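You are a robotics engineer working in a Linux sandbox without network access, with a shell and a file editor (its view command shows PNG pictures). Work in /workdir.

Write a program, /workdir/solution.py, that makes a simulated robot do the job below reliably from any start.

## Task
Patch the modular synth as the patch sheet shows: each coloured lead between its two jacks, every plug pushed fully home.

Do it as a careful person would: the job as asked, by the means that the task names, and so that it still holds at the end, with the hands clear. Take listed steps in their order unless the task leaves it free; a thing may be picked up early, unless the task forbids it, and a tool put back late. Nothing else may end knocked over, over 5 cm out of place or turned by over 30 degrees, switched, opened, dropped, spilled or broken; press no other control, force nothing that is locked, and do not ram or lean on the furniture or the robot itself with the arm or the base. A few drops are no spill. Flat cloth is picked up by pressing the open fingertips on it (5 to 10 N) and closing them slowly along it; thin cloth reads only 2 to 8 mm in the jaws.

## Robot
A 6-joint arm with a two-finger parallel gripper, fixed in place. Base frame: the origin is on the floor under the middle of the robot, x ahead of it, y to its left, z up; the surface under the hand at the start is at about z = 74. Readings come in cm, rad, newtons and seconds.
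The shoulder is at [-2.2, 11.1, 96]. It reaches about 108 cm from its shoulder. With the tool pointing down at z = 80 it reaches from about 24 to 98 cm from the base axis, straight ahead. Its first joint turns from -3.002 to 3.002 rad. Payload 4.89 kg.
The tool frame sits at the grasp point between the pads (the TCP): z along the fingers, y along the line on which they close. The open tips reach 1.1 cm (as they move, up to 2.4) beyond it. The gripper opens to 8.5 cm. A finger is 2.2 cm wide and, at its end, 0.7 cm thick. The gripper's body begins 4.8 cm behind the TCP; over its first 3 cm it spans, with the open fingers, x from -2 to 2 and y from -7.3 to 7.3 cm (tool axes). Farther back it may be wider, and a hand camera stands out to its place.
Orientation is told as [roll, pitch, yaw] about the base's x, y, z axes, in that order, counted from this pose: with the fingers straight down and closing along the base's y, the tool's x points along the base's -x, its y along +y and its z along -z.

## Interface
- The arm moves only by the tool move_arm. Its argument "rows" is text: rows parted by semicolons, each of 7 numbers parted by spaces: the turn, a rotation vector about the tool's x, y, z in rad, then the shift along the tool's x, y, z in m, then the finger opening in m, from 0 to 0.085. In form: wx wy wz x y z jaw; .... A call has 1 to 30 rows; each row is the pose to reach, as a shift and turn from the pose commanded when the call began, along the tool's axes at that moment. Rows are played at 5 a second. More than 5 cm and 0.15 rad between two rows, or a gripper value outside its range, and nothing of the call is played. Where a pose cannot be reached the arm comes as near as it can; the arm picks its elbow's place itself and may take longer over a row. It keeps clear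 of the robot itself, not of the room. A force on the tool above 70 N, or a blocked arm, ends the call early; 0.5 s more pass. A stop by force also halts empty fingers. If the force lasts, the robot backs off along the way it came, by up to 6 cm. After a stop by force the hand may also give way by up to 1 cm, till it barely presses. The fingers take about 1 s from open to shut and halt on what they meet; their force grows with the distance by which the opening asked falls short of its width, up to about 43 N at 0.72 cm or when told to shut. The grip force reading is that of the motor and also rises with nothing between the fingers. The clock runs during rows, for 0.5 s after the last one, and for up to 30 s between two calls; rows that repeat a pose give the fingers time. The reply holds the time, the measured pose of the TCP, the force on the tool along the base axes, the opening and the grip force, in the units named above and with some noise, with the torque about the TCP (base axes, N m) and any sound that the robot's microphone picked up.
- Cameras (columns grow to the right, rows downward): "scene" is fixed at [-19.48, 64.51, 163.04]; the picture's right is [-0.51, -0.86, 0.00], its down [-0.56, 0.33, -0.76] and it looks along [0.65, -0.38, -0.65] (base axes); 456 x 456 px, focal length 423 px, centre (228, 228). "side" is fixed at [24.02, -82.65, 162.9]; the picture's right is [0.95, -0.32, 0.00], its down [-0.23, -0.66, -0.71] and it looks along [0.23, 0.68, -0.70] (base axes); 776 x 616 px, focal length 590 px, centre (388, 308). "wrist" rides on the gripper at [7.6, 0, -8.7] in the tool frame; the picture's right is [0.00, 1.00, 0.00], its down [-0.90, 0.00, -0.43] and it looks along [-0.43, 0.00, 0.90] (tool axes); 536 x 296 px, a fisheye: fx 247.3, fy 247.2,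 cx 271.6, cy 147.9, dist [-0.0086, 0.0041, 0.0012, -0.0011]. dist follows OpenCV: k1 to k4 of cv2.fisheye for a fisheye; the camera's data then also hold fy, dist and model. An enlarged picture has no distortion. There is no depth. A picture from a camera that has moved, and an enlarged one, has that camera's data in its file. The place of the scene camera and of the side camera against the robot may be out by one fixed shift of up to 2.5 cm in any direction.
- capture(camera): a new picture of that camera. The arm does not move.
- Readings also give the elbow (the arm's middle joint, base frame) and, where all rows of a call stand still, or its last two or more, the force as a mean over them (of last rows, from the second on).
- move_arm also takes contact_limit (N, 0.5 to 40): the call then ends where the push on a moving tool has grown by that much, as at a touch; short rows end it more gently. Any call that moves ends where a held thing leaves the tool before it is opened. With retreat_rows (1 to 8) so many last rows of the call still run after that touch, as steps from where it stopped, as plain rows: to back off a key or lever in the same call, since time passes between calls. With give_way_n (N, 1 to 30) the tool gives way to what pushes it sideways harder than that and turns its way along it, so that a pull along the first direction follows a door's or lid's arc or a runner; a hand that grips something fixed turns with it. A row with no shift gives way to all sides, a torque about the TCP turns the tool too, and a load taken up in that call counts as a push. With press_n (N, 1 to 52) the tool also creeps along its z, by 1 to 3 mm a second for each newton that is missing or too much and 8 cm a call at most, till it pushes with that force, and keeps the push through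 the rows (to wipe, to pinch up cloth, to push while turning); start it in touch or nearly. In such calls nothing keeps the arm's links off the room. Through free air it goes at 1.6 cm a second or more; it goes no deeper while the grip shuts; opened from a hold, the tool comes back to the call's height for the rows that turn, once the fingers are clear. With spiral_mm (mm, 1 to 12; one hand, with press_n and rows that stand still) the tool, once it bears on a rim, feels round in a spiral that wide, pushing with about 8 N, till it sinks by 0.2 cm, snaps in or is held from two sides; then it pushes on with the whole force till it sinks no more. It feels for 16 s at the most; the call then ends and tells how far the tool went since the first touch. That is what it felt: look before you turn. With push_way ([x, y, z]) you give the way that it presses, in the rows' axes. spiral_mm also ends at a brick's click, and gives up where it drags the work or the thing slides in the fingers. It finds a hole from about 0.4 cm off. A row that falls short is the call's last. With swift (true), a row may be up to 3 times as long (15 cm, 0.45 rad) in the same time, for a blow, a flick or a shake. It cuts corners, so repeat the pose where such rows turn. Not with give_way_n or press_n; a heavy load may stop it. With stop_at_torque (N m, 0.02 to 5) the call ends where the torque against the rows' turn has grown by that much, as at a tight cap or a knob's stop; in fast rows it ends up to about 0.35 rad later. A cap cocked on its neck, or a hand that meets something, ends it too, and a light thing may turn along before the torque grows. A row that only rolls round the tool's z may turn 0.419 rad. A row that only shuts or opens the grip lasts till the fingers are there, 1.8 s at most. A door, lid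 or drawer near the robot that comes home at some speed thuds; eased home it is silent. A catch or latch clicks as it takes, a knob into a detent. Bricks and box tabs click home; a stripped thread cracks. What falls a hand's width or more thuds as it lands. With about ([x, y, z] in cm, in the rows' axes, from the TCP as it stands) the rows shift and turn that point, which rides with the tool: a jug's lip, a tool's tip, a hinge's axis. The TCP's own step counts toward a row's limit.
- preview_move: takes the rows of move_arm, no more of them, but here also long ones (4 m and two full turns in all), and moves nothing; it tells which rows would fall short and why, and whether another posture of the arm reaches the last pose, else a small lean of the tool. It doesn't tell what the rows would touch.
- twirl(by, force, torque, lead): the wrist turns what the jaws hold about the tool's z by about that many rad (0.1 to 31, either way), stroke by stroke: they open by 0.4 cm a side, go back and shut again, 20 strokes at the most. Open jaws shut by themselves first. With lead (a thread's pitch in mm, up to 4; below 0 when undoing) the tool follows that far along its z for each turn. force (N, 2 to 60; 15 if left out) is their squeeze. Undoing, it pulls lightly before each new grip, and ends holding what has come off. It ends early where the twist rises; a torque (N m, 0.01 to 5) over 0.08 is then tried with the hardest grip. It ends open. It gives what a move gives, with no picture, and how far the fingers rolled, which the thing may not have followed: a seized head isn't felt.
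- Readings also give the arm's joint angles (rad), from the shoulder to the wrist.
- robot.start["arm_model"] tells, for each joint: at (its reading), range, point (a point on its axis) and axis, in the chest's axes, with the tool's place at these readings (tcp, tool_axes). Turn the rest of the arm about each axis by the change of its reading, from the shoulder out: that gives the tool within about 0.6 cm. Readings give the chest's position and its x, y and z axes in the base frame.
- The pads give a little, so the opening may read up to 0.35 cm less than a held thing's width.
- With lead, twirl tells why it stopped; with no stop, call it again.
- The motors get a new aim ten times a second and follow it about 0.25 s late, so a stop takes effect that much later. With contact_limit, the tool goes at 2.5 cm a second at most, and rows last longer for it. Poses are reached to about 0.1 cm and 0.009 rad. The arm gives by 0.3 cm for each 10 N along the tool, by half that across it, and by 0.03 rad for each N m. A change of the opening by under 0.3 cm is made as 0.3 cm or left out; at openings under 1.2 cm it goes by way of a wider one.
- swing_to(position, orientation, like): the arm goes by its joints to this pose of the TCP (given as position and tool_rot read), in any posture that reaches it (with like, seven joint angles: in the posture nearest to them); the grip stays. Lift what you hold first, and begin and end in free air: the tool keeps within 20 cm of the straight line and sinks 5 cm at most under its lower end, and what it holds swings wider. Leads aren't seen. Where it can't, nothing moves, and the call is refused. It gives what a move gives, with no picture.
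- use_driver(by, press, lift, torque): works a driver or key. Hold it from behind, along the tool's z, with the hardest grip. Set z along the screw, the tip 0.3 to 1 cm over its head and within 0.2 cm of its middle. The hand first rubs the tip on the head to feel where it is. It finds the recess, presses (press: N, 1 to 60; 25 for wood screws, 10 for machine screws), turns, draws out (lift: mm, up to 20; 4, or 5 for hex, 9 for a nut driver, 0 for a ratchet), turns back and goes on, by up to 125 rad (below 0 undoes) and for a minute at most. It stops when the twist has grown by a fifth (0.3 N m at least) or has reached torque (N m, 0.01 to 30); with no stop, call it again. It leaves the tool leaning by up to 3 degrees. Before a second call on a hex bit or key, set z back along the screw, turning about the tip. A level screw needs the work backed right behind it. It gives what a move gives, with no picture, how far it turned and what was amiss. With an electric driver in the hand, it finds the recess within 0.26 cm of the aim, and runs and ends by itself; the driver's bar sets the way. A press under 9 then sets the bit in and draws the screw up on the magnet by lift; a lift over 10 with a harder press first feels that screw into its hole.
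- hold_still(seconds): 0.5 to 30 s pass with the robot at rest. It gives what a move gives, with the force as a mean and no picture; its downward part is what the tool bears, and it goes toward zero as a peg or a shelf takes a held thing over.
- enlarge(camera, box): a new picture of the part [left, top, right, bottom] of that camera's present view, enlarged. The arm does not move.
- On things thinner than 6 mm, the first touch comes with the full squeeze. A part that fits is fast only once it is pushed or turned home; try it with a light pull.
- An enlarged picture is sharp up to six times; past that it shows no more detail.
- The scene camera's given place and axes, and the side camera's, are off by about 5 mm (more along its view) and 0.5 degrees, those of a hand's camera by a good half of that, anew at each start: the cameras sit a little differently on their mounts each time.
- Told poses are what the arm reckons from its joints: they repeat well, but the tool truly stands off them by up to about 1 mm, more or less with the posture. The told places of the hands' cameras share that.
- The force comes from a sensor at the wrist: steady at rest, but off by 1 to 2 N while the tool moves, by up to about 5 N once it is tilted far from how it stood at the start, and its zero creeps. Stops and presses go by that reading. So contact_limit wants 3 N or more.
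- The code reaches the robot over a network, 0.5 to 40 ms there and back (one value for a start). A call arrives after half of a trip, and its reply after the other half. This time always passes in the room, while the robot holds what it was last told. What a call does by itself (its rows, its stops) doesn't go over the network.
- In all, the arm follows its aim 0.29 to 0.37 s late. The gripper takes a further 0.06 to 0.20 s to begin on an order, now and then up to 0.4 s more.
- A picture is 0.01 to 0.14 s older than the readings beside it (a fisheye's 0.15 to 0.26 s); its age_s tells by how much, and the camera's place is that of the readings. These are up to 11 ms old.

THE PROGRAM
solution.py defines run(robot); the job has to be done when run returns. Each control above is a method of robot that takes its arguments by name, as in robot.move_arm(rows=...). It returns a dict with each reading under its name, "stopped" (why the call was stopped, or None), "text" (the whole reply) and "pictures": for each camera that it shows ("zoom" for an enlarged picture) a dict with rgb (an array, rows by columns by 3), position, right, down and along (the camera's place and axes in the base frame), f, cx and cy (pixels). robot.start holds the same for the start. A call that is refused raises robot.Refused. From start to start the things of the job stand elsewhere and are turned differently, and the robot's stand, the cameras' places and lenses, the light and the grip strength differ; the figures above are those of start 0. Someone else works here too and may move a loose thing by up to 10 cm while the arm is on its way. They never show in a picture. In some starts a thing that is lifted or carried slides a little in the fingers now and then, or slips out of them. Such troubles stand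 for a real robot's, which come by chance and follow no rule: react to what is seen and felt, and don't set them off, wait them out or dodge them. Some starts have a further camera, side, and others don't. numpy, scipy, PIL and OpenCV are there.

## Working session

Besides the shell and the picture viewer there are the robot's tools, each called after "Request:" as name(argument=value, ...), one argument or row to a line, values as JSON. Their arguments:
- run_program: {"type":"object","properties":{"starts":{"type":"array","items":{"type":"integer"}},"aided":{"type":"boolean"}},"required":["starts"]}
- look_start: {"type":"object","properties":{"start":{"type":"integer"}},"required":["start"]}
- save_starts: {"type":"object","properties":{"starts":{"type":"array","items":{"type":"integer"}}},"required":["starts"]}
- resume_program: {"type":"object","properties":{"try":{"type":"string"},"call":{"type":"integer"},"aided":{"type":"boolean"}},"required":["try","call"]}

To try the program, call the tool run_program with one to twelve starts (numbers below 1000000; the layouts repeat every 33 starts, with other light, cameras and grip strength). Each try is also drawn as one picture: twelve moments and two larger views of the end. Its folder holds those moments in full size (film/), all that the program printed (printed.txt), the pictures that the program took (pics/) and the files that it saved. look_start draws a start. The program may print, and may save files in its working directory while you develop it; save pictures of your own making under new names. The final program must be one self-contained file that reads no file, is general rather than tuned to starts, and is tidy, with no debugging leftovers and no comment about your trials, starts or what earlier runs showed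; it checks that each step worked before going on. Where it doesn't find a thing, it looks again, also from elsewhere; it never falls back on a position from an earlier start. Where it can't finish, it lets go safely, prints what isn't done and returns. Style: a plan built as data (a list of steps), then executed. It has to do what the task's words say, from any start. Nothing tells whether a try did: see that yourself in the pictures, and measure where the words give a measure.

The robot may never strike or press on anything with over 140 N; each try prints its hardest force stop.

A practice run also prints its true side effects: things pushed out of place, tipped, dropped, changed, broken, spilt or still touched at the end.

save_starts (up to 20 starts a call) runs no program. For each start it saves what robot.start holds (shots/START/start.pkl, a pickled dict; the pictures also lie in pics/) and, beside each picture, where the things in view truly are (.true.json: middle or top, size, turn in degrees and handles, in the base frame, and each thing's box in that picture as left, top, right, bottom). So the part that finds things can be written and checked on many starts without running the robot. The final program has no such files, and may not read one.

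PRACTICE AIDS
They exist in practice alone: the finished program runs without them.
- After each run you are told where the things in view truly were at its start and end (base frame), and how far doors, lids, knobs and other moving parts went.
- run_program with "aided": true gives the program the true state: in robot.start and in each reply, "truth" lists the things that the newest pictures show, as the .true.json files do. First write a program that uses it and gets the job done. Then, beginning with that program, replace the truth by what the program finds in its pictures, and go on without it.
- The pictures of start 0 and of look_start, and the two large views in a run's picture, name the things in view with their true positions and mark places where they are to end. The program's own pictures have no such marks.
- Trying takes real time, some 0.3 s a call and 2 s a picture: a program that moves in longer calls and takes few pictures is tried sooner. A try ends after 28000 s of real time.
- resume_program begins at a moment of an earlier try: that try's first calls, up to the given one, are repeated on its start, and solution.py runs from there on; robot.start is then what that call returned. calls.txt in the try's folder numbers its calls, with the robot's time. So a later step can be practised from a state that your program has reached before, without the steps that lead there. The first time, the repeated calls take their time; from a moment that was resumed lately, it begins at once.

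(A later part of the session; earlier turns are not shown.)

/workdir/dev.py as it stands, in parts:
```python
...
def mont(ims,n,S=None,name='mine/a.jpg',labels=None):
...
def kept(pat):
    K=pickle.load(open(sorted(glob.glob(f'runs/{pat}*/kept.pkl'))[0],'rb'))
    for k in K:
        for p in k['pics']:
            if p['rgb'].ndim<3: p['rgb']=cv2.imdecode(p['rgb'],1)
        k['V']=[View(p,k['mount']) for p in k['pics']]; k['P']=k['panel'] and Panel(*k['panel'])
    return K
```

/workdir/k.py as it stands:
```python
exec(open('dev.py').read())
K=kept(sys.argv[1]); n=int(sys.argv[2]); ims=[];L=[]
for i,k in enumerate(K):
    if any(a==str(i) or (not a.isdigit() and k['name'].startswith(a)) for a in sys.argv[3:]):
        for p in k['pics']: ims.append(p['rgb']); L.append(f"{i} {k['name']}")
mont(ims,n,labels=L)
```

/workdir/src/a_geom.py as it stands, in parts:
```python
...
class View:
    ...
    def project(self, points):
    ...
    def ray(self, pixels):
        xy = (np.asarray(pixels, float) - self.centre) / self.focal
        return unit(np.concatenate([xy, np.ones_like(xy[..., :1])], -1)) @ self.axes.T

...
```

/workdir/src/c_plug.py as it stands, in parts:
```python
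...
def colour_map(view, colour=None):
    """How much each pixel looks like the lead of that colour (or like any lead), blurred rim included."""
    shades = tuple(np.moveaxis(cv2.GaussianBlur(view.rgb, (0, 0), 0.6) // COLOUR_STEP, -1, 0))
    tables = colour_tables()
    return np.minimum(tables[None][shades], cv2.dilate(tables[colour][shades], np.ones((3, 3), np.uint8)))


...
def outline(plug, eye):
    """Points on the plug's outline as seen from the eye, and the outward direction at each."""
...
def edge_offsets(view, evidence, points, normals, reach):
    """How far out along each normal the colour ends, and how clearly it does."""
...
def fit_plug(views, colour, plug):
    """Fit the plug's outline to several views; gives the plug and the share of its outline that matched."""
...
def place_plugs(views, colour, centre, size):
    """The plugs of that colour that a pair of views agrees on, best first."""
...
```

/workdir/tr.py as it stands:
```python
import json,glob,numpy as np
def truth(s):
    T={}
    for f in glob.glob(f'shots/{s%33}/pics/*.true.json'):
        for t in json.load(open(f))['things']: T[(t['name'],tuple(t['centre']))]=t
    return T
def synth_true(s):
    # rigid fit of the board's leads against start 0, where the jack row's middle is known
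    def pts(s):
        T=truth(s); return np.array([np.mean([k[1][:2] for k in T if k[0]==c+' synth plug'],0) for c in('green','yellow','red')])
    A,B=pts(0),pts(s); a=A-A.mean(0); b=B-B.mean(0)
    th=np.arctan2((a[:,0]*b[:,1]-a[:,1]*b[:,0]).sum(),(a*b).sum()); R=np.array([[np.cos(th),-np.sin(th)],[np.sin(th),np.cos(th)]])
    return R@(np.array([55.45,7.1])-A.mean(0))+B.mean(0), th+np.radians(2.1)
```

```bash
cd /workdir; cat src/b_synth.py src/d_sheet.py; ls runs; for s in 2 5 18; do wc -l runs/014_start$s/log.txt; done
```

```text
def synth_candidates(views, count=4):
    """Rough panel poses, best first, from the synth's dark top against the bright bench."""
    points = grid([-60, -120, SYNTH_TOP_Z], [1, 0, 0], [0, 1, 0], 190, 240, 1.0)
    total, weight = np.zeros(points.shape[:2]), np.zeros(points.shape[:2])
    for view in views:
        smooth = cv2.GaussianBlur(view.rgb, (0, 0), 1.0).astype(np.float32)
        rgb, seen = view.sample(points, smooth)
        value = rgb.max(-1)
        colourful = (value - rgb.min(-1)) / (value + 20)
        bright = np.percentile(smooth.max(-1), 75)
        total += seen * np.clip((0.75 - value / bright) * 6, 0, 1) * np.clip((0.4 - colourful) * 6, 0, 1)
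        weight += seen
    reach = np.hypot(points[..., 0], points[..., 1])
    dark = np.where(weight > 0, total / np.maximum(weight, 1), 0.4).astype(np.float32)
    x, y = np.meshgrid(np.arange(-32, 33), np.arange(-32, 33))
    yaws = np.radians(np.arange(0, 180, 2))
    scores = []
    for yaw in yaws:
        depth, length = np.abs(x * np.cos(yaw) + y * np.sin(yaw)), np.abs(y * np.cos(yaw) - x * np.sin(yaw))
        outside = np.maximum(depth - TOP_DEPTH / 2, length - TOP_LENGTH / 2)
        top, rim = np.clip(0.5 - outside, 0, 1), np.clip(outside, 0, 1) * np.clip(6 - outside, 0, 1)
        score = cv2.filter2D(dark, -1, (top / top.sum() - rim / rim.sum()).astype(np.float32))
        scores.append(np.where((reach > 40) & (reach < 105), score, -1))
    best, best_yaw = np.max(scores, 0), np.argmax(scores, 0)
    panels = []
    for _ in range(count):
        cell = np.unravel_index(best.argmax(), best.shape)
        centre, yaw = points[cell], yaws[best_yaw[cell]]
        if heading(yaw) @ centre < 0:
            yaw -= np.pi
        panels.append(Panel(centre - heading(yaw) * TOP_DEPTH / 2 - JACK_BELOW_TOP * UP, yaw))
        best[np.linalg.norm(points - centre, axis=-1) < 15] = -1
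    return panels


def peak_offset(scores, row, column):
    """Where, as columns and rows from that cell, a parabola through its neighbours has its top."""
    lines = scores[row, column - 1:column + 2], scores[row - 1:row + 2, column]
    return np.array([(after - before) / (2 * (2 * peak - before - after) + 1e-9) for before, peak, after in lines])


def jack_spots(view, panel, step, span=8.0):
    """Pixels where the view shows a ring round a dark hole, with their match scores."""
    half = JACKS * JACK_PITCH / 2 + span
    points = grid(panel.point(-half, 0, span), panel.right, -UP, 2 * half, 2 * span, step)
    grey = cv2.cvtColor(view.rgb, cv2.COLOR_RGB2GRAY).astype(np.float32)
    front, seen = view.sample(points, cv2.GaussianBlur(grey, (0, 0), 0.7))
    size = int(0.5 / step)
    radius = np.hypot(*np.meshgrid(*[np.arange(-size, size + 1) * step] * 2))
    ring = np.clip((radius - 0.21) / (2 * step) + 0.5, 0, 1).astype(np.float32)
    disc = (radius < 0.44).astype(np.float32)
    kernel = disc * (ring - (ring * disc).sum() / disc.sum())
    mean = cv2.filter2D(front, -1, disc / disc.sum())
    spread = np.sqrt(np.maximum(cv2.filter2D(front ** 2, -1, disc / disc.sum()) - mean ** 2, 0) + 9)
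    match = cv2.filter2D(front, -1, kernel) / (spread * np.sqrt(disc.sum() * (kernel ** 2).sum()))
    match *= ndimage.minimum_filter(seen, 2 * size + 1, mode="constant")
    spots, scores = [], []
    for row, column in np.argwhere((match > 0.72) & (match == ndimage.maximum_filter(match, size))):
        spots.append(points[row, column] + step * peak_offset(match, row, column) @ [panel.right, -UP])
        scores.append(match[row, column])
    return np.reshape(spots, (-1, 3)), np.array(scores)


def fit_panel(sightings, panel, mount, free_mount=False):
    """Least squares over (picture, jack numbers, pixels); gives the panel, the mount and the rms miss."""
    def unpack(x):
        return Panel(x[:3], x[3]), (x[4:] if free_mount else mount)

    def misses(x):
        trial, trial_mount = unpack(x)
        parts = []
        for picture, jacks, pixels in sightings:
            view = View(picture, trial_mount)
            places = trial.middle + np.outer(trial.offset(jacks), trial.right)
            reach = np.linalg.norm(places - view.position, axis=1, keepdims=True)
            parts.append(((view.project(places) - pixels) / view.focal * reach).ravel())
        return np.concatenate(parts)

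    def residuals(x):
        prior = x[4:] / np.repeat([0.3, 0.006], 3) * 0.03 if free_mount else []
        return np.concatenate([misses(x), prior])

    first = np.concatenate([panel.middle, [panel.yaw], mount if free_mount else []])
    best = least_squares(residuals, first, loss="soft_l1", f_scale=0.05, x_scale="jac").x
    return *unpack(best), np.sqrt(np.mean(misses(best) ** 2))


def jack_order(points, tolerance):
    """The points that stand in a row as the jacks do, from the first to the last jack, and their jack numbers."""
    best, numbers = [], []
    for first in points:
        for last in points[points[:, 0] > first[0] + 20 * tolerance]:
            along = unit(last - first)
            in_line = np.abs((points - first) @ [-along[1], along[0]]) < tolerance
            row = np.flatnonzero(in_line & (points[:, 0] >= first[0]) & (points[:, 0] <= last[0]))
            if len(row) <= max(len(best), 0.7 * JACKS):
                continue
            row = row[np.argsort(points[row, 0])]
            gaps = np.diff(points[row, 0])
            steps = np.round(gaps / np.median(gaps))
            if steps.min() < 1 or steps.sum() != JACKS - 1:
                continue
            slots = np.concatenate([[0], np.cumsum(steps)]).astype(int)
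            uneven = np.polyval(np.polyfit(slots, points[row, 0], 2), slots) - points[row, 0]
            if np.abs(uneven).max() < 0.2 * np.median(gaps):
                best, numbers = row, slots
    return best, numbers


def find_jack_row(view, panel):
    """The panel from one view of the whole row of jacks, or None."""
    spots, _ = jack_spots(view, panel, 0.07)
    row, jacks = jack_order(panel.local(spots)[:, [0, 2]], 0.2)
    if len(row) == 0:
        return None
    found, _, miss = fit_panel([(view.picture, jacks, view.project(spots[row]))], panel, None)
    return found if miss < 0.08 and abs(found.middle[2] - panel.middle[2]) < 4 else None


def sight_jacks(view, panel, tolerance):
    """(picture, jack numbers, pixels) for the jacks that the view shows near their expected places."""
    spots, scores = jack_spots(view, panel, 0.03, span=tolerance + 0.6)
    local = panel.local(spots)
    jacks = np.round(local[:, 0] / JACK_PITCH + (JACKS - 1) / 2)
    miss = np.column_stack([local[:, 0] - panel.offset(jacks), local[:, 2]])
    good = (np.linalg.norm(miss, axis=1) < tolerance) & (jacks >= 0) & (jacks < JACKS) & (scores > 0.8)
    if good.any():
        good &= np.linalg.norm(miss - np.median(miss[good], axis=0), axis=1) < 0.35
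    return view.picture, jacks[good], view.project(spots[good])


class PanelPrint:
    """The lettering above the jacks, by which the synth is followed while its jacks fill up."""

    STEP, HALF_LENGTH, LOW, HIGH, PATCH = 0.05, 21.0, 0.6, 3.0, 3.0

    def __init__(self, views, panel):
        images, seen = zip(*[self.front(view, panel, 0.0) for view in views])
        rights = np.arange(images[0].shape[1]) * self.STEP - self.HALF_LENGTH
        nearness = [mask / (1 + np.abs(rights - panel.local(view.position)[0])) for view, mask in zip(views, seen)]
        self.image = np.choose(np.argmax(nearness, 0), images)

    def front(self, view, panel, margin):
        corner = panel.point(-self.HALF_LENGTH - margin, 0, self.HIGH + margin)
        size = 2 * (self.HALF_LENGTH + margin) - self.STEP / 2, self.HIGH - self.LOW + 2 * margin - self.STEP / 2
        grey = np.log(cv2.cvtColor(view.rgb, cv2.COLOR_RGB2GRAY).astype(np.float32) + 40)
        image, seen = view.sample(grid(corner, panel.right, -UP, *size, self.STEP), grey)
        return cv2.GaussianBlur(image, (0, 0), 1.2) - cv2.GaussianBlur(image, (0, 0), 6), seen

    def matches(self, view, panel, margin):
        """Places on the panel (right, up) and the rays along which the view sees them."""
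        image, seen = self.front(view, panel, margin)
        width, spare = round(self.PATCH / self.STEP), round(2 * margin / self.STEP)
        places, found = [], []
        for column in range(0, self.image.shape[1] - width + 1, width // 2):
            window = slice(column, column + width + spare)
            if not seen[seen.shape[0] // 2, window][spare // 2:spare // 2 + width].all():
                continue
            score = cv2.matchTemplate(image[:, window], self.image[:, column:column + width], cv2.TM_CCOEFF_NORMED)
            row, across = np.unravel_index(score.argmax(), score.shape)
            if score.max() > 0.6 and 0 < row < spare and 0 < across < spare:
                shift = (peak_offset(score, row, across) + [across, row]) * self.STEP - margin
                places.append([column * self.STEP + self.PATCH / 2 - self.HALF_LENGTH, (self.LOW + self.HIGH) / 2])
                found.append(panel.point(places[-1][0] + shift[0], 0, places[-1][1] - shift[1]))
        return np.reshape(places, (-1, 2)), unit(np.reshape(found, (-1, 3)) - view.position)

    def follow(self, views, panel):
        """The panel as it stands in these views, or None if its lettering is not near the place given."""
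        for margin in (2.0, 0.4):
            sightings = [(view.position, *self.matches(view, panel, margin)) for view in views]

            def moved(x):
                return Panel(panel.point(x[0], x[1]), panel.yaw + x[2])

            def misses(x):
                trial = moved(x)
                return np.vstack([np.cross(trial.middle + places @ [trial.right, UP] - eye, rays)
                                  for eye, places, rays in sightings])

            change = np.zeros(3)
            for scale in (0.3, 0.03):
                change = least_squares(lambda x: np.append(misses(x), x * [0.003, 0.003, 0.5]), change, loss="cauchy",
                                       f_scale=scale, x_scale=[1, 1, 0.05]).x
            agreed = np.linalg.norm(misses(change), axis=1) < 0.08 + margin / 10
            if agreed.sum() < max(4, 0.6 * len(agreed)):
                return None
            panel = moved(change)
        return panel

    def search(self, view, panel):
        """The panel, if the view shows its lettering anywhere within a hand's width of the place given."""
        moves = itertools.product(np.arange(-12, 13, 3), np.arange(-12, 13, 2), np.radians(np.arange(-24, 25, 6)))
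        trials = [Panel(panel.point(right, out), panel.yaw + turn) for right, out, turn in moves]
        trials.sort(key=lambda trial: -len(self.matches(view, trial, 2.0)[0]))
        return next(filter(None, (self.follow([view], trial) for trial in trials[:10])), None)


def read_patches(view, right):
    """{colour: its two jacks} from the sheet's row of coloured dots, or None; `right` is the sheet's right."""
    disc = cv2.getStructuringElement(cv2.MORPH_ELLIPSE, (5, 5))
    solid = np.array([cv2.GaussianBlur(cv2.erode(colour_map(view, colour), disc), (0, 0), 1.5) for colour in COLOURS])
    dots = solid.max(0)
    labels, count = ndimage.label((dots > 0.25) & (dots > 0.7 * ndimage.maximum_filter(dots, 11)))
    small = [index for index, box in enumerate(ndimage.find_objects(labels), 1) if max(labels[box].shape) < 15]
    if not 2 <= len(small) <= 200:
        return None
    pixels = np.array(ndimage.center_of_mass(dots, labels, small))[:, ::-1]
    row, jacks = jack_order(pixels * np.sign(view.axes[:, 0] @ right), 3.0)
    patches = {}
    for (x, y), jack in zip(np.round(pixels[row]).astype(int), jacks):
        patches.setdefault(list(COLOURS)[solid[:, y, x].argmax()], []).append(int(jack))
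    return patches if patches and all(len(ends) == 2 for ends in patches.values()) else None
002_start1
004_start0
005_start0
006_start0
007_start0
008_start0
008_start18
008_start32
009_start1
009_start10
009_start13
009_start18
009_start21
009_start25
009_start28
009_start32
009_start34
009_start6
010_start0
010_start18
011_start0
012_start2
013_start2
014_start18
014_start2
014_start5
1374 runs/014_start2/log.txt
2344 runs/014_start5/log.txt
2962 runs/014_start18/log.txt
```

```bash
cd /workdir; grep -v -E '^(panel moved|option|# .* (wide|check|pre|held))' runs/014_start2/log.txt | cut -c1-210 | sed -n 1,170p
```

```text
# 0 row 6.90
panel [55.91 6.94 84.71] -0.02 0.09 [16 6 6 6 7 6 6 6 7]
# 1 ref 25.10
{'blue': [0, 3], 'yellow': [1, 10], 'green': [2, 8], 'red': [5, 7], 'orange': [9, 12], 'purple': [11, 13], 'pink': [14, 15]}
survey [blue 0.97 [-60.60 1.01]] [green 0.93 [-41.50 -12.60]] [purple 0.93 [-38.59 14.30]] [red 0.99 [-7.29 14.30]] [yellow 0.82 [41.80 -12.60]] [orange 0.89 [62.80 -10.21]] [pink 0.94 [38.71 14.20]]
# 6 nearpink 50.20
pink [[38.68 14.30 -9.31] [-90.05 0.02]] [[38.69 10.10 -9.35] [-90.20 -0.07]]
# 7 lastpink 55.00
last look 0.79 0.20
pinch True [0.06 0.02 -0.09]
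width 0.95 [-1.56 -0.00 2.01] [-1.00 0.00 0.00]
slip [0.10 0.01] -0.53 2
enter 0.00 1.48:-0,0.1,-0 1.25:0,-0.1,0 1.08:-1,1.9,1 0.93:-2,4.5,2 0.67:-1,4.4,1 0.53:-1,8.9,2
width 0.95 [-1.68 -0.00 1.93] [-1.00 -0.00 -0.01]
press 15 0.66:-2,2.8,1 0.65:-1,8.9,3 0.60:-1,10.4,3 0.51:1,13.4,3 0.34:0,13.2,0 0.23:0,13.7,0 0.01:-0,13.2,-1 -0.04:-1,13.8,-0 -0.15:1,13.0,-1 -0.25:1,13.4,-1 -0.26:2,13.2,-1 -0.32:1,14.2,-0 -0.41:2,14.0,-0
GAP 15 [15 -0.10]
# 12 nearpink 131.50
pink [[44.60 10.53 -9.87] [-73.78 -13.86]]
# 13 lastpink 136.10
last look 0.82 0.18
pinch False [-0.04 -0.00 -0.25]
width 0.91 [-1.56 -0.00 1.81] [-1.00 -0.00 -0.00]
slip [0.06 0.00] -0.82 2
enter 0.00 1.55:0,-0.0,0 1.29:-1,1.3,0 1.27:-2,6.3,2 0.96:-2,5.0,2 0.69:-1,5.0,2 0.56:-1,9.6,0
width 0.95 [-1.69 -0.00 1.88] [-1.00 0.00 0.00]
press 14 0.70:-2,6.0,1 0.69:-1,9.8,2 0.63:-2,12.8,2 0.57:-3,15.1,3 0.46:-1,16.2,1 0.29:-1,14.1,1 0.09:0,14.2,1 0.00:1,16.0,1 -0.21:1,13.6,-0 -0.28:1,15.5,0 -0.39:1,14.9,-0 -0.53:3,12.9,-1
GAP 14 [14 0.01] [15 -0.11]
# 18 nearpurple 202.40
purple [[-39.33 9.54 -9.36] [88.10 0.66]] [[-39.44 13.75 -9.34] [88.24 0.97]]
# 19 lastpurple 207.10
last look 0.79 0.25
pinch False [0.06 0.00 -0.02]
width 0.95 [-1.54 -0.00 1.97] [-1.00 -0.00 -0.00]
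slip [0.08 0.02] 0.25 2
enter 0.00 1.42:0,0.3,0 1.19:0,0.2,0 1.05:-2,2.6,1 0.81:-1,4.2,0 0.63:-0,5.6,1
width 0.95 [-1.60 0.00 1.88] [-1.00 -0.00 0.00]
press 13 0.69:-3,4.6,1 0.68:-1,7.5,0 0.63:-1,9.4,2 0.57:0,11.5,1 0.48:0,14.1,1 0.22:-1,12.1,0 0.06:-1,12.1,0 0.04:-1,16.1,1 0.03:-1,16.8,1 -0.20:-0,12.3,-1 -0.21:0,14.4,0 -0.26:2,17.0,0 -0.32:2,17.3,0 -0.55:2,1
GAP 13 [13 -0.02] [14 -0.01]
# 24 nearpurple 285.00
purple [[32.71 9.52 -9.35] [-66.18 0.50]]
# 25 lastpurple 289.70
last look 0.79 0.17
pinch True [0.04 0.02 -0.06]
width 0.95 [-1.55 -0.00 2.06] [-1.00 0.00 0.00]
slip [0.08 0.01] -0.50 2
enter 0.00 1.47:-0,-0.1,-0 1.23:-0,0.3,-0 1.01:-1,2.7,1 0.84:-2,3.2,1 0.67:-2,4.7,2 0.52:-1,7.9,2
width 0.95 [-1.58 -0.00 1.98] [-1.00 -0.00 0.00]
press 11 0.64:-1,2.9,1 0.63:-3,8.2,2 0.55:-2,11.2,3 0.42:-2,11.3,3 0.28:-2,10.4,0 0.11:-0,10.2,0 0.09:-1,15.6,1 0.08:-0,15.8,1 0.07:-1,19.2,2
GAP 11 [11 -0.07]
# 30 nearred 350.70
red [[-8.37 14.86 -9.34] [86.66 0.40]] [[-8.17 10.66 -9.31] [86.69 0.36]]
# 31 lastred 355.30
last look 0.79 0.29
pinch True [-0.01 -0.02 -0.06]
width 0.95 [-1.57 -0.00 2.04] [-1.00 -0.00 -0.00]
slip [0.03 0.00] -0.41 2
enter 0.00 1.46:-0,-0.2,-0 1.21:-0,0.1,0 1.00:-0,1.5,-1 0.77:-0,3.9,-0 0.57:-1,5.2,-0
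width 0.95 [-1.62 -0.00 1.93] [-1.00 -0.00 0.00]
press 5 0.64:-1,2.8,1 0.55:-0,7.4,1 0.50:0,9.1,1 0.45:-1,11.5,2 0.32:-1,12.4,0 0.21:1,12.1,0 0.01:0,11.8,0 0.01:0,11.6,-0 -0.00:-1,14.2,1 -0.00:0,18.4,2
GAP 5 [5 -0.04]
# 36 nearred 427.90
red [[-25.85 9.15 -9.39] [75.11 -0.26]]
# 37 lastred 432.40
last look 1.00 0.10
pinch True [-0.02 0.03 0.00]
width 0.91 [-1.53 -0.00 2.01] [-0.99 -0.00 -0.17]
slip [0.07 0.00] -0.44 2
enter 0.00 1.45:-0,0.0,-0 1.25:-1,0.4,-0 1.04:-2,1.6,-1 0.78:-4,2.9,0 0.56:-2,4.7,0
width 0.91 [-1.69 -0.00 1.89] [-1.00 -0.00 -0.00]
press 7 0.59:-2,5.0,1 0.49:-1,7.3,2 0.40:-1,8.5,2 0.32:-2,8.6,1 0.16:-1,8.7,0 0.00:-1,8.6,-0 -0.01:-2,12.3,0
GAP 7 [7 -0.03]
# 42 neargreen 488.40
green [[-37.24 -12.85 -9.39] [-2.46 0.21]] [[-41.45 -13.04 -9.40] [-2.47 0.46]]
# 43 lastgreen 493.30
last look 0.79 0.30
pinch False [0.01 0.00 -0.00]
width 0.95 [-1.57 -0.00 2.01] [-1.00 -0.00 -0.00]
slip [-0.02 -0.01] -0.32 2
enter 0.00 1.44:-0,0.3,0 1.20:-0,0.3,0 0.99:-2,2.2,0 0.79:-1,5.0,1 0.61:-1,5.7,1
width 0.95 [-1.59 -0.00 1.93] [-1.00 0.00 -0.00]
press 2 0.70:-0,3.1,1 0.59:0,7.6,2 0.55:1,9.5,2 0.52:-0,12.1,3 0.43:1,14.1,2 0.34:1,15.1,2 0.21:0,14.9,1 -0.02:0,14.9,1 -0.02:1,14.6,-1 -0.15:-0,14.5,1 -0.25:-3,15.2,-1 -0.39:-1,14.8,-0 -0.40:-2,16.8,1
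GAP 2 [2 -0.00]
GAP 8 [7 -0.01]
# 49 neargreen 568.20
green [[-33.11 8.93 -9.31] [61.74 0.19]]
# 50 lastgreen 572.60
last look 0.79 0.39
TROUBLE green 8 the green plug is no longer where it was seen
# 51 trouble 572.60
GAP 2 [2 -0.01]
GAP 8 [7 -0.02]
# 55 neargreen 592.30
green [[-33.10 8.91 -9.29] [61.68 0.55]]
# 56 lastgreen 596.70
last look 0.79 0.34
TROUBLE green 8 the green plug is no longer where it was seen
# 57 trouble 596.70
GAP 2 [2 -0.01]
GAP 8 [7 -0.01]
# 61 neargreen 617.70
green [[-33.09 8.87 -9.20] [61.57 0.28]]
# 62 lastgreen 622.30
last look 0.79 0.27
pinch False [0.01 0.01 -0.21]
width 0.95 [-1.55 -0.00 1.85] [-1.00 0.00 0.01]
slip [0.08 0.03] 1.33 2
enter 0.00 1.45:0,0.0,-0 1.25:-1,1.0,-0 1.09:-2,3.5,0 0.96:-1,6.4,1 0.70:-1,5.9,1 0.61:-2,10.9,2
width 0.95 [-1.61 -0.00 1.91] [-1.00 -0.00 0.01]
press 8 0.77:-1,2.8,1 0.76:-0,9.9,2 0.78:-1,12.2,3 0.70:0,14.9,1 0.61:-0,17.4,2 0.42:0,16.0,1 0.32:0,16.1,2 0.18:0,18.0,2 0.17:-0,21.1,0 0.12:1,25.4,2
GAP 8 [7 -0.02] [8 0.03]
GAP 1 [2 -0.03]
# 68 nearyellow 689.00
yellow [[41.67 -9.49 -9.38] [-1.66 -0.39]] [[37.46 -9.62 -9.38] [-1.78 0.94]]
# 69 lastyellow 693.40
last look 0.79 0.99
TROUBLE yellow 1 the yellow plug is no longer where it was seen
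# 70 trouble 693.40
GAP 1 [2 -0.01]
# 73 nearyellow 710.40
yellow [[41.67 -9.39 -9.34] [-1.51 0.17]] [[37.47 -9.54 -9.37] [-1.69 1.38]]
# 74 lastyellow 714.80
last look 0.82 0.64
TROUBLE yellow 1 the yellow plug is no longer where it was seen
# 75 trouble 714.80
GAP 1 [2 -0.01]
# 78 nearyellow 731.50
yellow [[41.67 -9.37 -9.29] [-1.58 0.29]] [[37.47 -9.51 -9.28] [-1.84 0.22]]
# 79 lastyellow 735.70
last look 0.79 0.95
TROUBLE yellow 1 the yellow plug is no longer where it was seen
# 80 trouble 735.70
GAP 1 [2 0.02]
# 83 nearyellow 752.70
yellow [[41.69 -9.39 -9.32] [-1.70 -0.03]] [[37.49 -9.54 -9.36] [-1.98 -0.05]]
# 84 lastyellow 757.30
last look 0.79 0.98
TROUBLE yellow 1 the yellow plug is no longer where it was seen
# 85 trouble 757.30
GAP 1 [2 -0.04]
# 88 nearyellow 774.20
yellow [[41.69 -9.39 -9.30] [-1.54 0.16]] [[37.49 -9.54 -9.31] [-1.70 -0.63]]
# 89 lastyellow 778.60
last look 0.79 0.31
TROUBLE yellow 1 the yellow plug is no longer where it was seen
# 90 trouble 778.60
GAP 1 [2 -0.01]
# 93 nearyellow 795.50
yellow [[37.45 -9.54 -9.32] [-1.91 0.28]] [[41.65 -9.40 -9.32] [-1.51 0.68]]
# 94 lastyellow 799.90
last look 0.79 0.26
pinch False [-0.08 -0.04 -0.09]
width 0.95 [-1.52 -0.00 1.94] [-1.00 -0.00 -0.00]
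slip [0.03 0.00] -0.41 2
enter 0.00 1.48:0,0.3,-0 1.26:-0,0.3,-0 1.06:-1,1.3,-0 0.88:-1,5.0,1 0.62:-1,5.0,1
width 0.95 [-1.64 -0.00 1.96] [-1.00 -0.00 0.00]
press 1 0.67:-1,5.1,1 0.62:0,9.2,2 0.59:-0,11.6,3 0.55:-1,14.2,4 0.49:0,16.1,2 0.31:-1,16.1,2 0.28:0,17.3,2 0.06:-1,13.7,-1 -0.10:-1,16.3,2 -0.20:-2,14.1,-1 -0.51:-3,10.5,0
# 98 again 868.30
GAP 1 [1 0.37] [2 -0.02]
width 0.95 [-1.64 -0.00 1.86] [-1.00 0.00 -0.00]
press 1 0.37:-2,4.9,2 0.36:-0,8.6,2 0.36:0,14.0,4 0.31:0,16.7,2 0.19:-0,16.6,2 -0.03:-1,14.0,1 -0.18:-0,14.2,1 -0.30:-1,14.6,-1 -0.45:-1,16.7,1
GAP 1 [1 -0.04] [2 -0.01]
GAP 10 [11 -0.06]
# 103 nearyellow 932.90
yellow
# 105 nearyellow 946.70
yellow
# 107 nearyellow 966.50
yellow
width 0.95 [-1.67 -0.00 1.88] [-1.00 0.00 0.00]
TROUBLE yellow 10 stopped in row 4: the held thing left the tool; the commanded pose is now the measured one
```

```bash
cd /workdir; python3 k.py 014_start2 4 7 13 37 43 50 69 79 94 102 103 105 107; grep -n -E '^#' runs/014_start2/log.txt | sed -n 100,125p
```

```text
269:# 99 check 887.60
274:# 100 check 917.40
277:# 101 check 921.40
280:# 102 wide 926.90
281:# 103 nearyellow 932.90
283:# 104 wide 940.60
284:# 105 nearyellow 946.70
286:# 106 wide 958.60
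287:# 107 nearyellow 966.50
291:# 108 trouble 984.40
292:# 109 check 990.90
294:# 110 again 994.40
295:# 111 check 1012.10
298:# 112 wide 1017.60
299:# 113 wide 1021.10
300:# 114 nearyellow 1026.60
302:# 115 nearyellow 1031.10
304:# 116 wide 1035.40
305:# 117 wide 1038.90
306:# 118 nearyellow 1043.10
308:# 119 nearyellow 1047.40
310:# 120 wide 1053.50
311:# 121 wide 1059.80
312:# 122 nearyellow 1065.90
314:# 123 nearyellow 1070.70
316:# 124 wide 1078.90
```

View /workdir/mine/a.jpg

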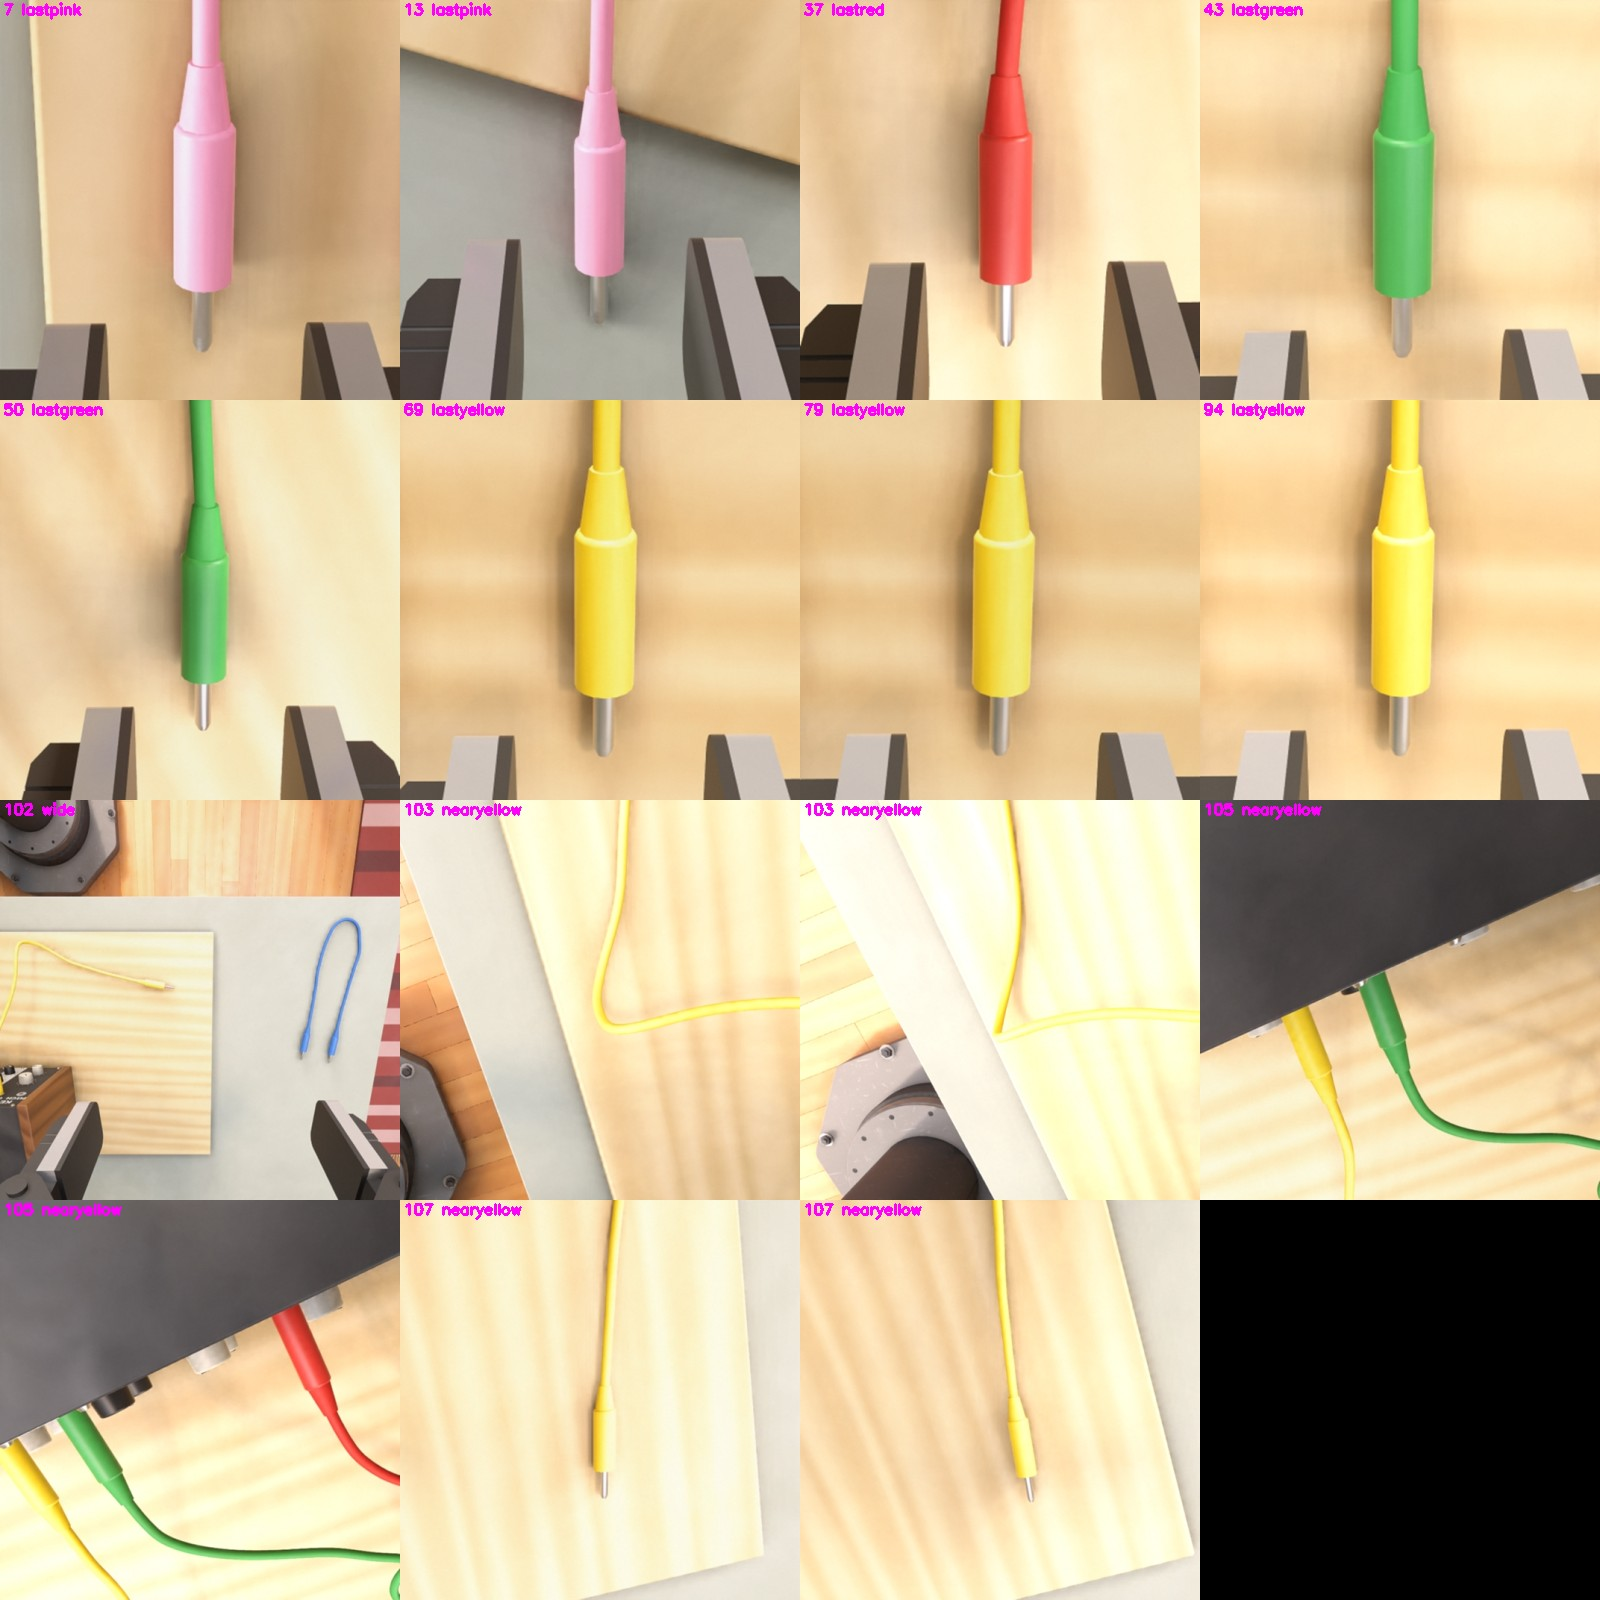

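```bash
cd /workdir; cat > g4.py <<'E'
exec(open('dev.py').read())
K=kept('014_start2'); ims=[]
for i,c in ((42,'green'),(68,'yellow')):
    k=K[i]; V=k['V']
    cen=V[0].position+V[0].axes[:,2]*0
    # centre from rays
    r=V[0].ray(np.array(V[0].rgb.shape[1::-1])/2); cen=V[0].position+r*(75.4-V[0].position[2])/r[2]
    ps=place_plugs(V,c,cen,16)
    v=K[i+1]['V'][0]
    p=min(ps,key=lambda p:np.linalg.norm(p.middle[:2]-K[i+1]['pose'][0][:2]))
    q,m=fit_plug([v],c,p); print(m,q.face-p.face,np.degrees([q.yaw-p.yaw,q.rise-p.rise]))
    im=v.rgb.copy()
    for pl,col in ((p,(255,0,0)),(q,(0,0,255))):
        for u in v.project(outline(pl,v.position)[0]): cv2.circle(im,tuple(np.round(u).astype(int)),2,col,-1)
    ims+= [im,colour_map(v,c)]
    pts,n=outline(p,v.position); print(np.round(edge_offsets(v,colour_map(v,c),pts,n,0.45),2))
for v in K[107]['V']: ims+=[v.rgb,colour_map(v,'yellow')]
mont(ims,4)
E
python3 g4.py
```

```text
0.7857142857142857 [ 0.45957797  0.07187137 -0.9404042 ] [  0.53702761 -21.23061405]
[[ 0.03  0.03  0.03  0.04  0.04  0.04  0.04  0.04  0.06  0.05  0.04 -0.06
  -0.06 -0.06 -0.06 -0.06 -0.06 -0.06 -0.06 -0.04 -0.05 -0.06  0.01  0.02
   0.03  0.06  0.05  0.06]
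 [ 0.98  0.98  0.98  0.98  0.98  0.98  0.98  0.98  0.98  0.98  0.98  0.97
   0.97  0.97  0.97  0.97  0.97  0.97  0.97  0.97  0.97  0.98  0.97  0.98
   0.98  0.98  0.98  0.98]]
0.7857142857142857 [ 0.20993454  0.06283095 -0.70758957] [  3.17904094 -61.82069112]
[[ 0.04  0.04  0.05  0.05  0.06  0.06  0.05  0.06  0.09  0.08  0.07 -0.03
  -0.04 -0.03 -0.02 -0.02 -0.03 -0.04 -0.03 -0.01 -0.02 -0.04 -0.    0.01
   0.01  0.01  0.02  0.02]
 [ 0.76  0.78  0.75  0.76  0.89  0.88  0.92  0.94  0.94  0.91  0.93  0.94
   0.94  0.94  0.93  0.92  0.92  0.91  0.91  0.75  0.78  0.88  0.96  0.91
   0.84  0.48  0.48  0.48]]
```

View /workdir/mine/a.jpg

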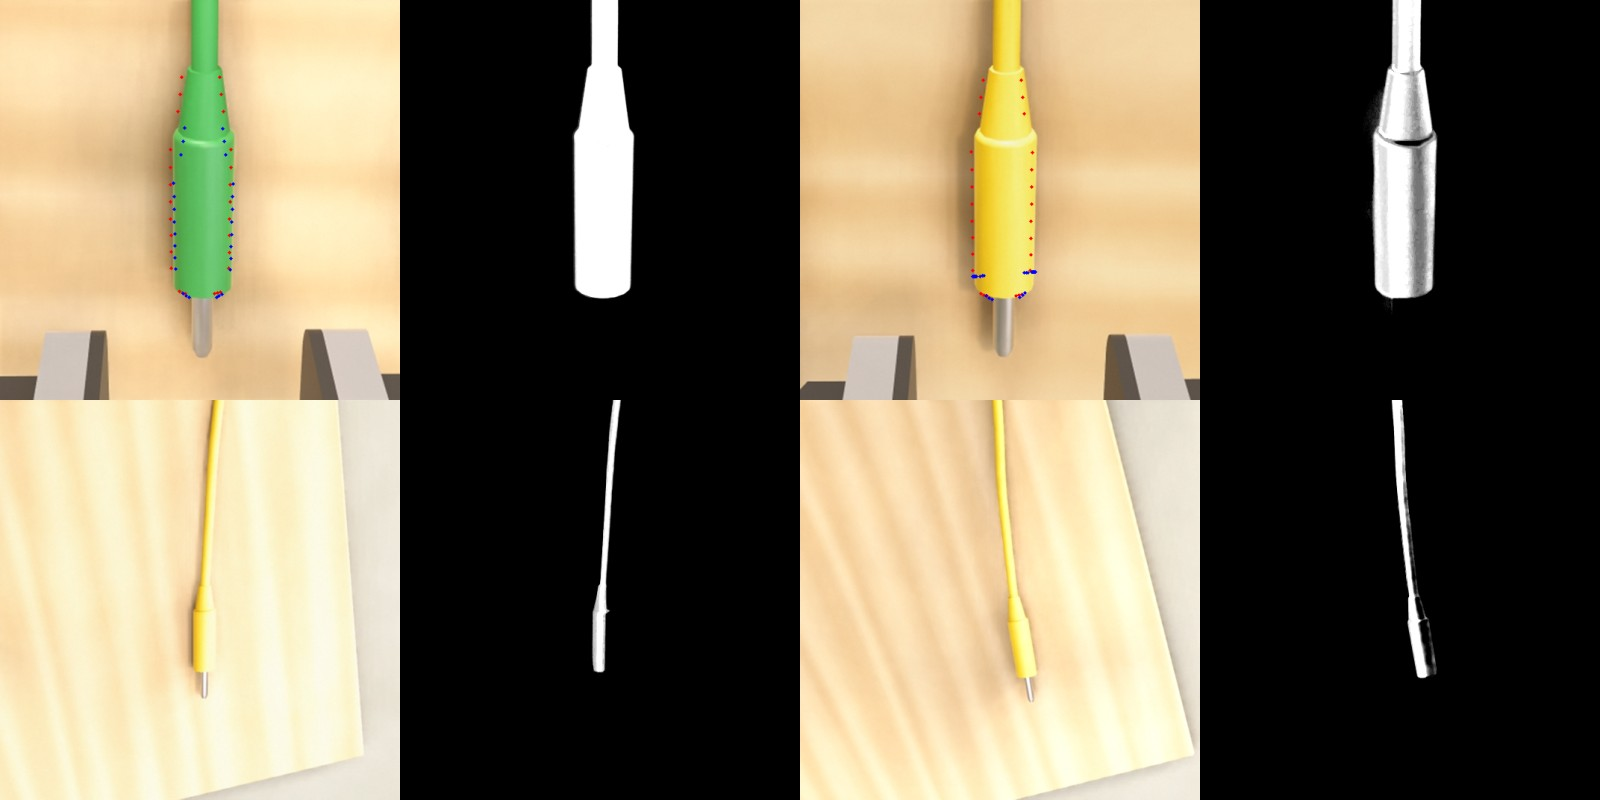

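```bash
cd /workdir; cat > g4.py <<'E'
exec(open('dev.py').read())
K=kept('014_start2')
for v in K[107]['V']:
    h,w=v.rgb.shape[:2]; print(h,w)
    y=int(h*(0.6 if v is K[107]['V'][0] else 0.62)); x=int(w*(0.51 if v is K[107]['V'][0] else 0.55))
    print([tuple(int(t) for t in p) for p in v.rgb[y,x-22:x+23:2]])
K=kept('014_start18')
idx=[i for i,k in enumerate(K) if k['name']=='nearyellow']; print(idx[:20],len(idx))
mont([v.rgb for i in idx[:4] for v in K[i]['V']]+[colour_map(v,'yellow') for i in idx[:4] for v in K[i]['V']],4)
E
python3 g4.py; grep -v -E '^(panel moved|option|enter|width|slip|pinch|# )' runs/014_start18/log.txt | cut -c1-230 | sed -n 1,70p
```

```text
536 536
[(218, 178, 134), (195, 158, 116), (172, 138, 100), (143, 110, 67), (208, 163, 70), (233, 182, 39), (245, 199, 39), (249, 210, 52), (253, 224, 74), (252, 234, 94), (251, 240, 118), (252, 247, 145), (253, 250, 172), (253, 250, 193), (252, 250, 204), (252, 250, 207), (252, 250, 210), (252, 250, 211), (254, 250, 212), (251, 239, 199), (251, 235, 190), (252, 235, 191), (251, 237, 193)]
536 536
[(222, 188, 144), (214, 179, 136), (209, 176, 132), (207, 172, 129), (205, 170, 126), (199, 163, 114), (223, 183, 88), (243, 201, 51), (251, 213, 48), (255, 224, 64), (254, 235, 87), (255, 245, 115), (255, 253, 140), (255, 255, 158), (255, 255, 170), (255, 255, 175), (255, 255, 181), (255, 255, 183), (254, 254, 178), (255, 254, 171), (227, 199, 132), (231, 192, 140), (241, 202, 152)]
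[127, 132, 133, 138, 141, 146, 147, 152, 155, 160, 161, 166, 169, 174, 175, 180, 187, 192, 199, 210] 332
panel [48.72 37.56 84.66] 45.12 0.13 [16 6 6 6 7 6 6 6 7]
{'blue': [0, 3], 'yellow': [1, 10], 'green': [2, 8], 'red': [5, 7], 'orange': [9, 12], 'purple': [11, 13], 'pink': [14, 15]}
survey [blue 0.90 [-56.92 -21.02]] [green 0.87 [-37.35 -12.57]] [purple 0.87 [-38.52 10.06]] [red 0.93 [-7.30 10.10]] [orange 0.58 [61.34 1.23]] [pink 0.64 [38.55 14.20]]
pink [[38.58 10.09 -9.29] [-90.17 -0.82]] [[38.58 14.27 -9.29] [-90.14 -0.34]]
last look 1.00 0.02
press 15 0.68:2,1.9,0 0.64:0,6.6,1 0.58:1,8.7,1 0.48:-0,11.5,2 0.41:1,13.5,1 0.17:0,10.1,-0 0.06:0,12.0,-0 0.05:0,13.8,-0 -0.14:1,12.9,-0 -0.23:2,13.2,0 -0.24:2,13.1,-0 -0.36:2,12.8,0 -0.49:2,12.5,1
GAP 15 [15 0.01]
pink [[42.44 10.40 -9.33] [-79.89 1.32]]
last look 0.79 2.14
TROUBLE pink 14 the pink plug is no longer where it was seen
GAP 15 [15 -0.01]
pink [[42.44 10.39 -9.29] [-79.36 -0.63]]
last look 0.79 2.08
TROUBLE pink 14 the pink plug is no longer where it was seen
GAP 15 [15 -0.01]
pink [[42.46 10.40 -9.34] [-79.30 0.75]]
last look 1.00 0.01
press 14 0.69:-0,4.0,1 0.59:-1,5.6,1 0.53:-1,7.8,1 0.42:-1,10.7,2 0.37:-1,12.8,2 0.20:-1,12.5,1 0.05:-1,12.5,1 -0.02:0,12.4,0 -0.08:0,12.6,1 -0.14:-1,15.0,1 -0.39:1,11.4,-1 -0.39:1,11.3,-1 -0.40:-1,14.8,0
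GAP 14 [14 -0.11] [15 0.01]
purple [[-39.09 9.62 -9.30] [88.77 0.87]] [[-39.17 13.82 -9.31] [88.86 0.49]]
last look 0.79 0.33
TROUBLE purple 13 the purple plug is no longer where it was seen
GAP 13 [14 -0.01]
purple [[-39.06 9.64 -9.28] [88.69 0.46]] [[-39.15 13.84 -9.27] [88.74 0.79]]
last look 0.79 0.31
TROUBLE purple 13 the purple plug is no longer where it was seen
GAP 13 [14 0.04]
purple [[-39.11 9.64 -9.32] [88.64 0.32]] [[-39.20 13.84 -9.34] [88.74 0.16]]
last look 0.79 0.34
TROUBLE purple 13 the purple plug is no longer where it was seen
GAP 13 [14 0.02]
purple [[-39.17 13.88 -9.29] [88.78 0.65]] [[-39.08 9.68 -9.28] [88.65 0.45]]
last look 0.79 0.28
press 13 0.73:3,4.3,0 0.73:2,7.0,1 0.71:1,10.8,2 0.61:1,14.0,3 0.52:0,17.2,3 0.40:1,15.5,1 0.25:1,15.3,1 0.09:1,16.4,1 -0.03:1,15.1,1 -0.16:2,16.3,1 -0.20:1,16.8,1 -0.32:2,14.4,-1 -0.56:4,13.8,-2
GAP 13 [13 -0.01] [14 0.01]
purple [[32.86 9.02 -9.30] [-65.54 0.14]]
last look 0.79 0.31
TROUBLE purple 11 the purple plug is no longer where it was seen
GAP 13 [13 0.01] [14 -0.03]
GAP 11
purple [[32.84 8.99 -9.35] [-65.48 -0.28]]
last look 0.79 0.23
press 11 0.69:1,3.8,1 0.61:2,5.6,1 0.54:2,8.4,2 0.44:1,10.4,2 0.30:1,11.1,2 0.16:0,10.1,-1 0.01:1,9.9,-1 -0.00:-0,12.4,1 -0.01:-1,16.6,3
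GAP 11 [11 0.01]
red [[-8.12 14.84 -9.33] [87.23 0.43]] [[-7.95 10.64 -9.33] [87.31 0.37]]
last look 0.79 0.21
press 5 0.70:3,4.7,3 0.64:3,6.6,2 0.60:3,7.9,2 0.51:2,10.2,3 0.44:2,11.9,2 0.24:2,12.0,1 0.15:1,11.8,1 -0.01:1,14.1,2 -0.02:1,15.1,2 -0.02:1,18.9,1
GAP 5 [5 -0.03]
red [[-25.77 9.10 -9.38] [74.96 0.13]]
last look 1.00 0.07
press 7 0.75:2,5.3,3 0.70:2,6.0,1 0.63:1,9.2,2 0.57:2,12.0,2 0.50:1,14.9,3 0.24:1,13.7,1 0.15:1,13.1,1 0.04:2,14.2,1 0.03:2,15.2,1 0.02:2,19.3,1
GAP 7 [7 0.00]
green [[-41.38 -12.93 -9.27] [-2.09 0.34]] [[-37.18 -12.74 -9.28] [-2.08 -0.17]]
last look 0.79 0.22
press 2 0.75:2,2.3,0 0.74:2,6.6,2 0.73:2,10.9,2 0.67:2,13.8,3 0.59:2,17.2,4 0.53:2,17.8,2 0.27:1,16.1,1 0.10:-0,15.8,1 -0.09:-0,14.1,-1 -0.12:0,15.6,1 -0.35:-2,11.9,-1 -0.37:-2,16.3,0 -0.37:-2,17.4,2 -0.66:-3,13.5,-1
GAP 2 [2 0.02]
GAP 8 [7 0.02]
green [[-32.87 9.28 -9.29] [62.84 0.72]]
last look 0.79 0.38
TROUBLE green 8 the green plug is no longer where it was seen
GAP 2 [2 0.02]
GAP 8 [7 0.00]
green [[-32.87 9.28 -9.34] [62.88 0.60]]
last look 0.79 0.37
TROUBLE green 8 the green plug is no longer where it was seen
GAP 2 [2 0.03]
GAP 8 [7 0.02]
green [[-32.88 9.31 -9.34] [62.91 0.97]]
last look 0.79 0.36
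TROUBLE green 8 the green plug is no longer where it was seen
```

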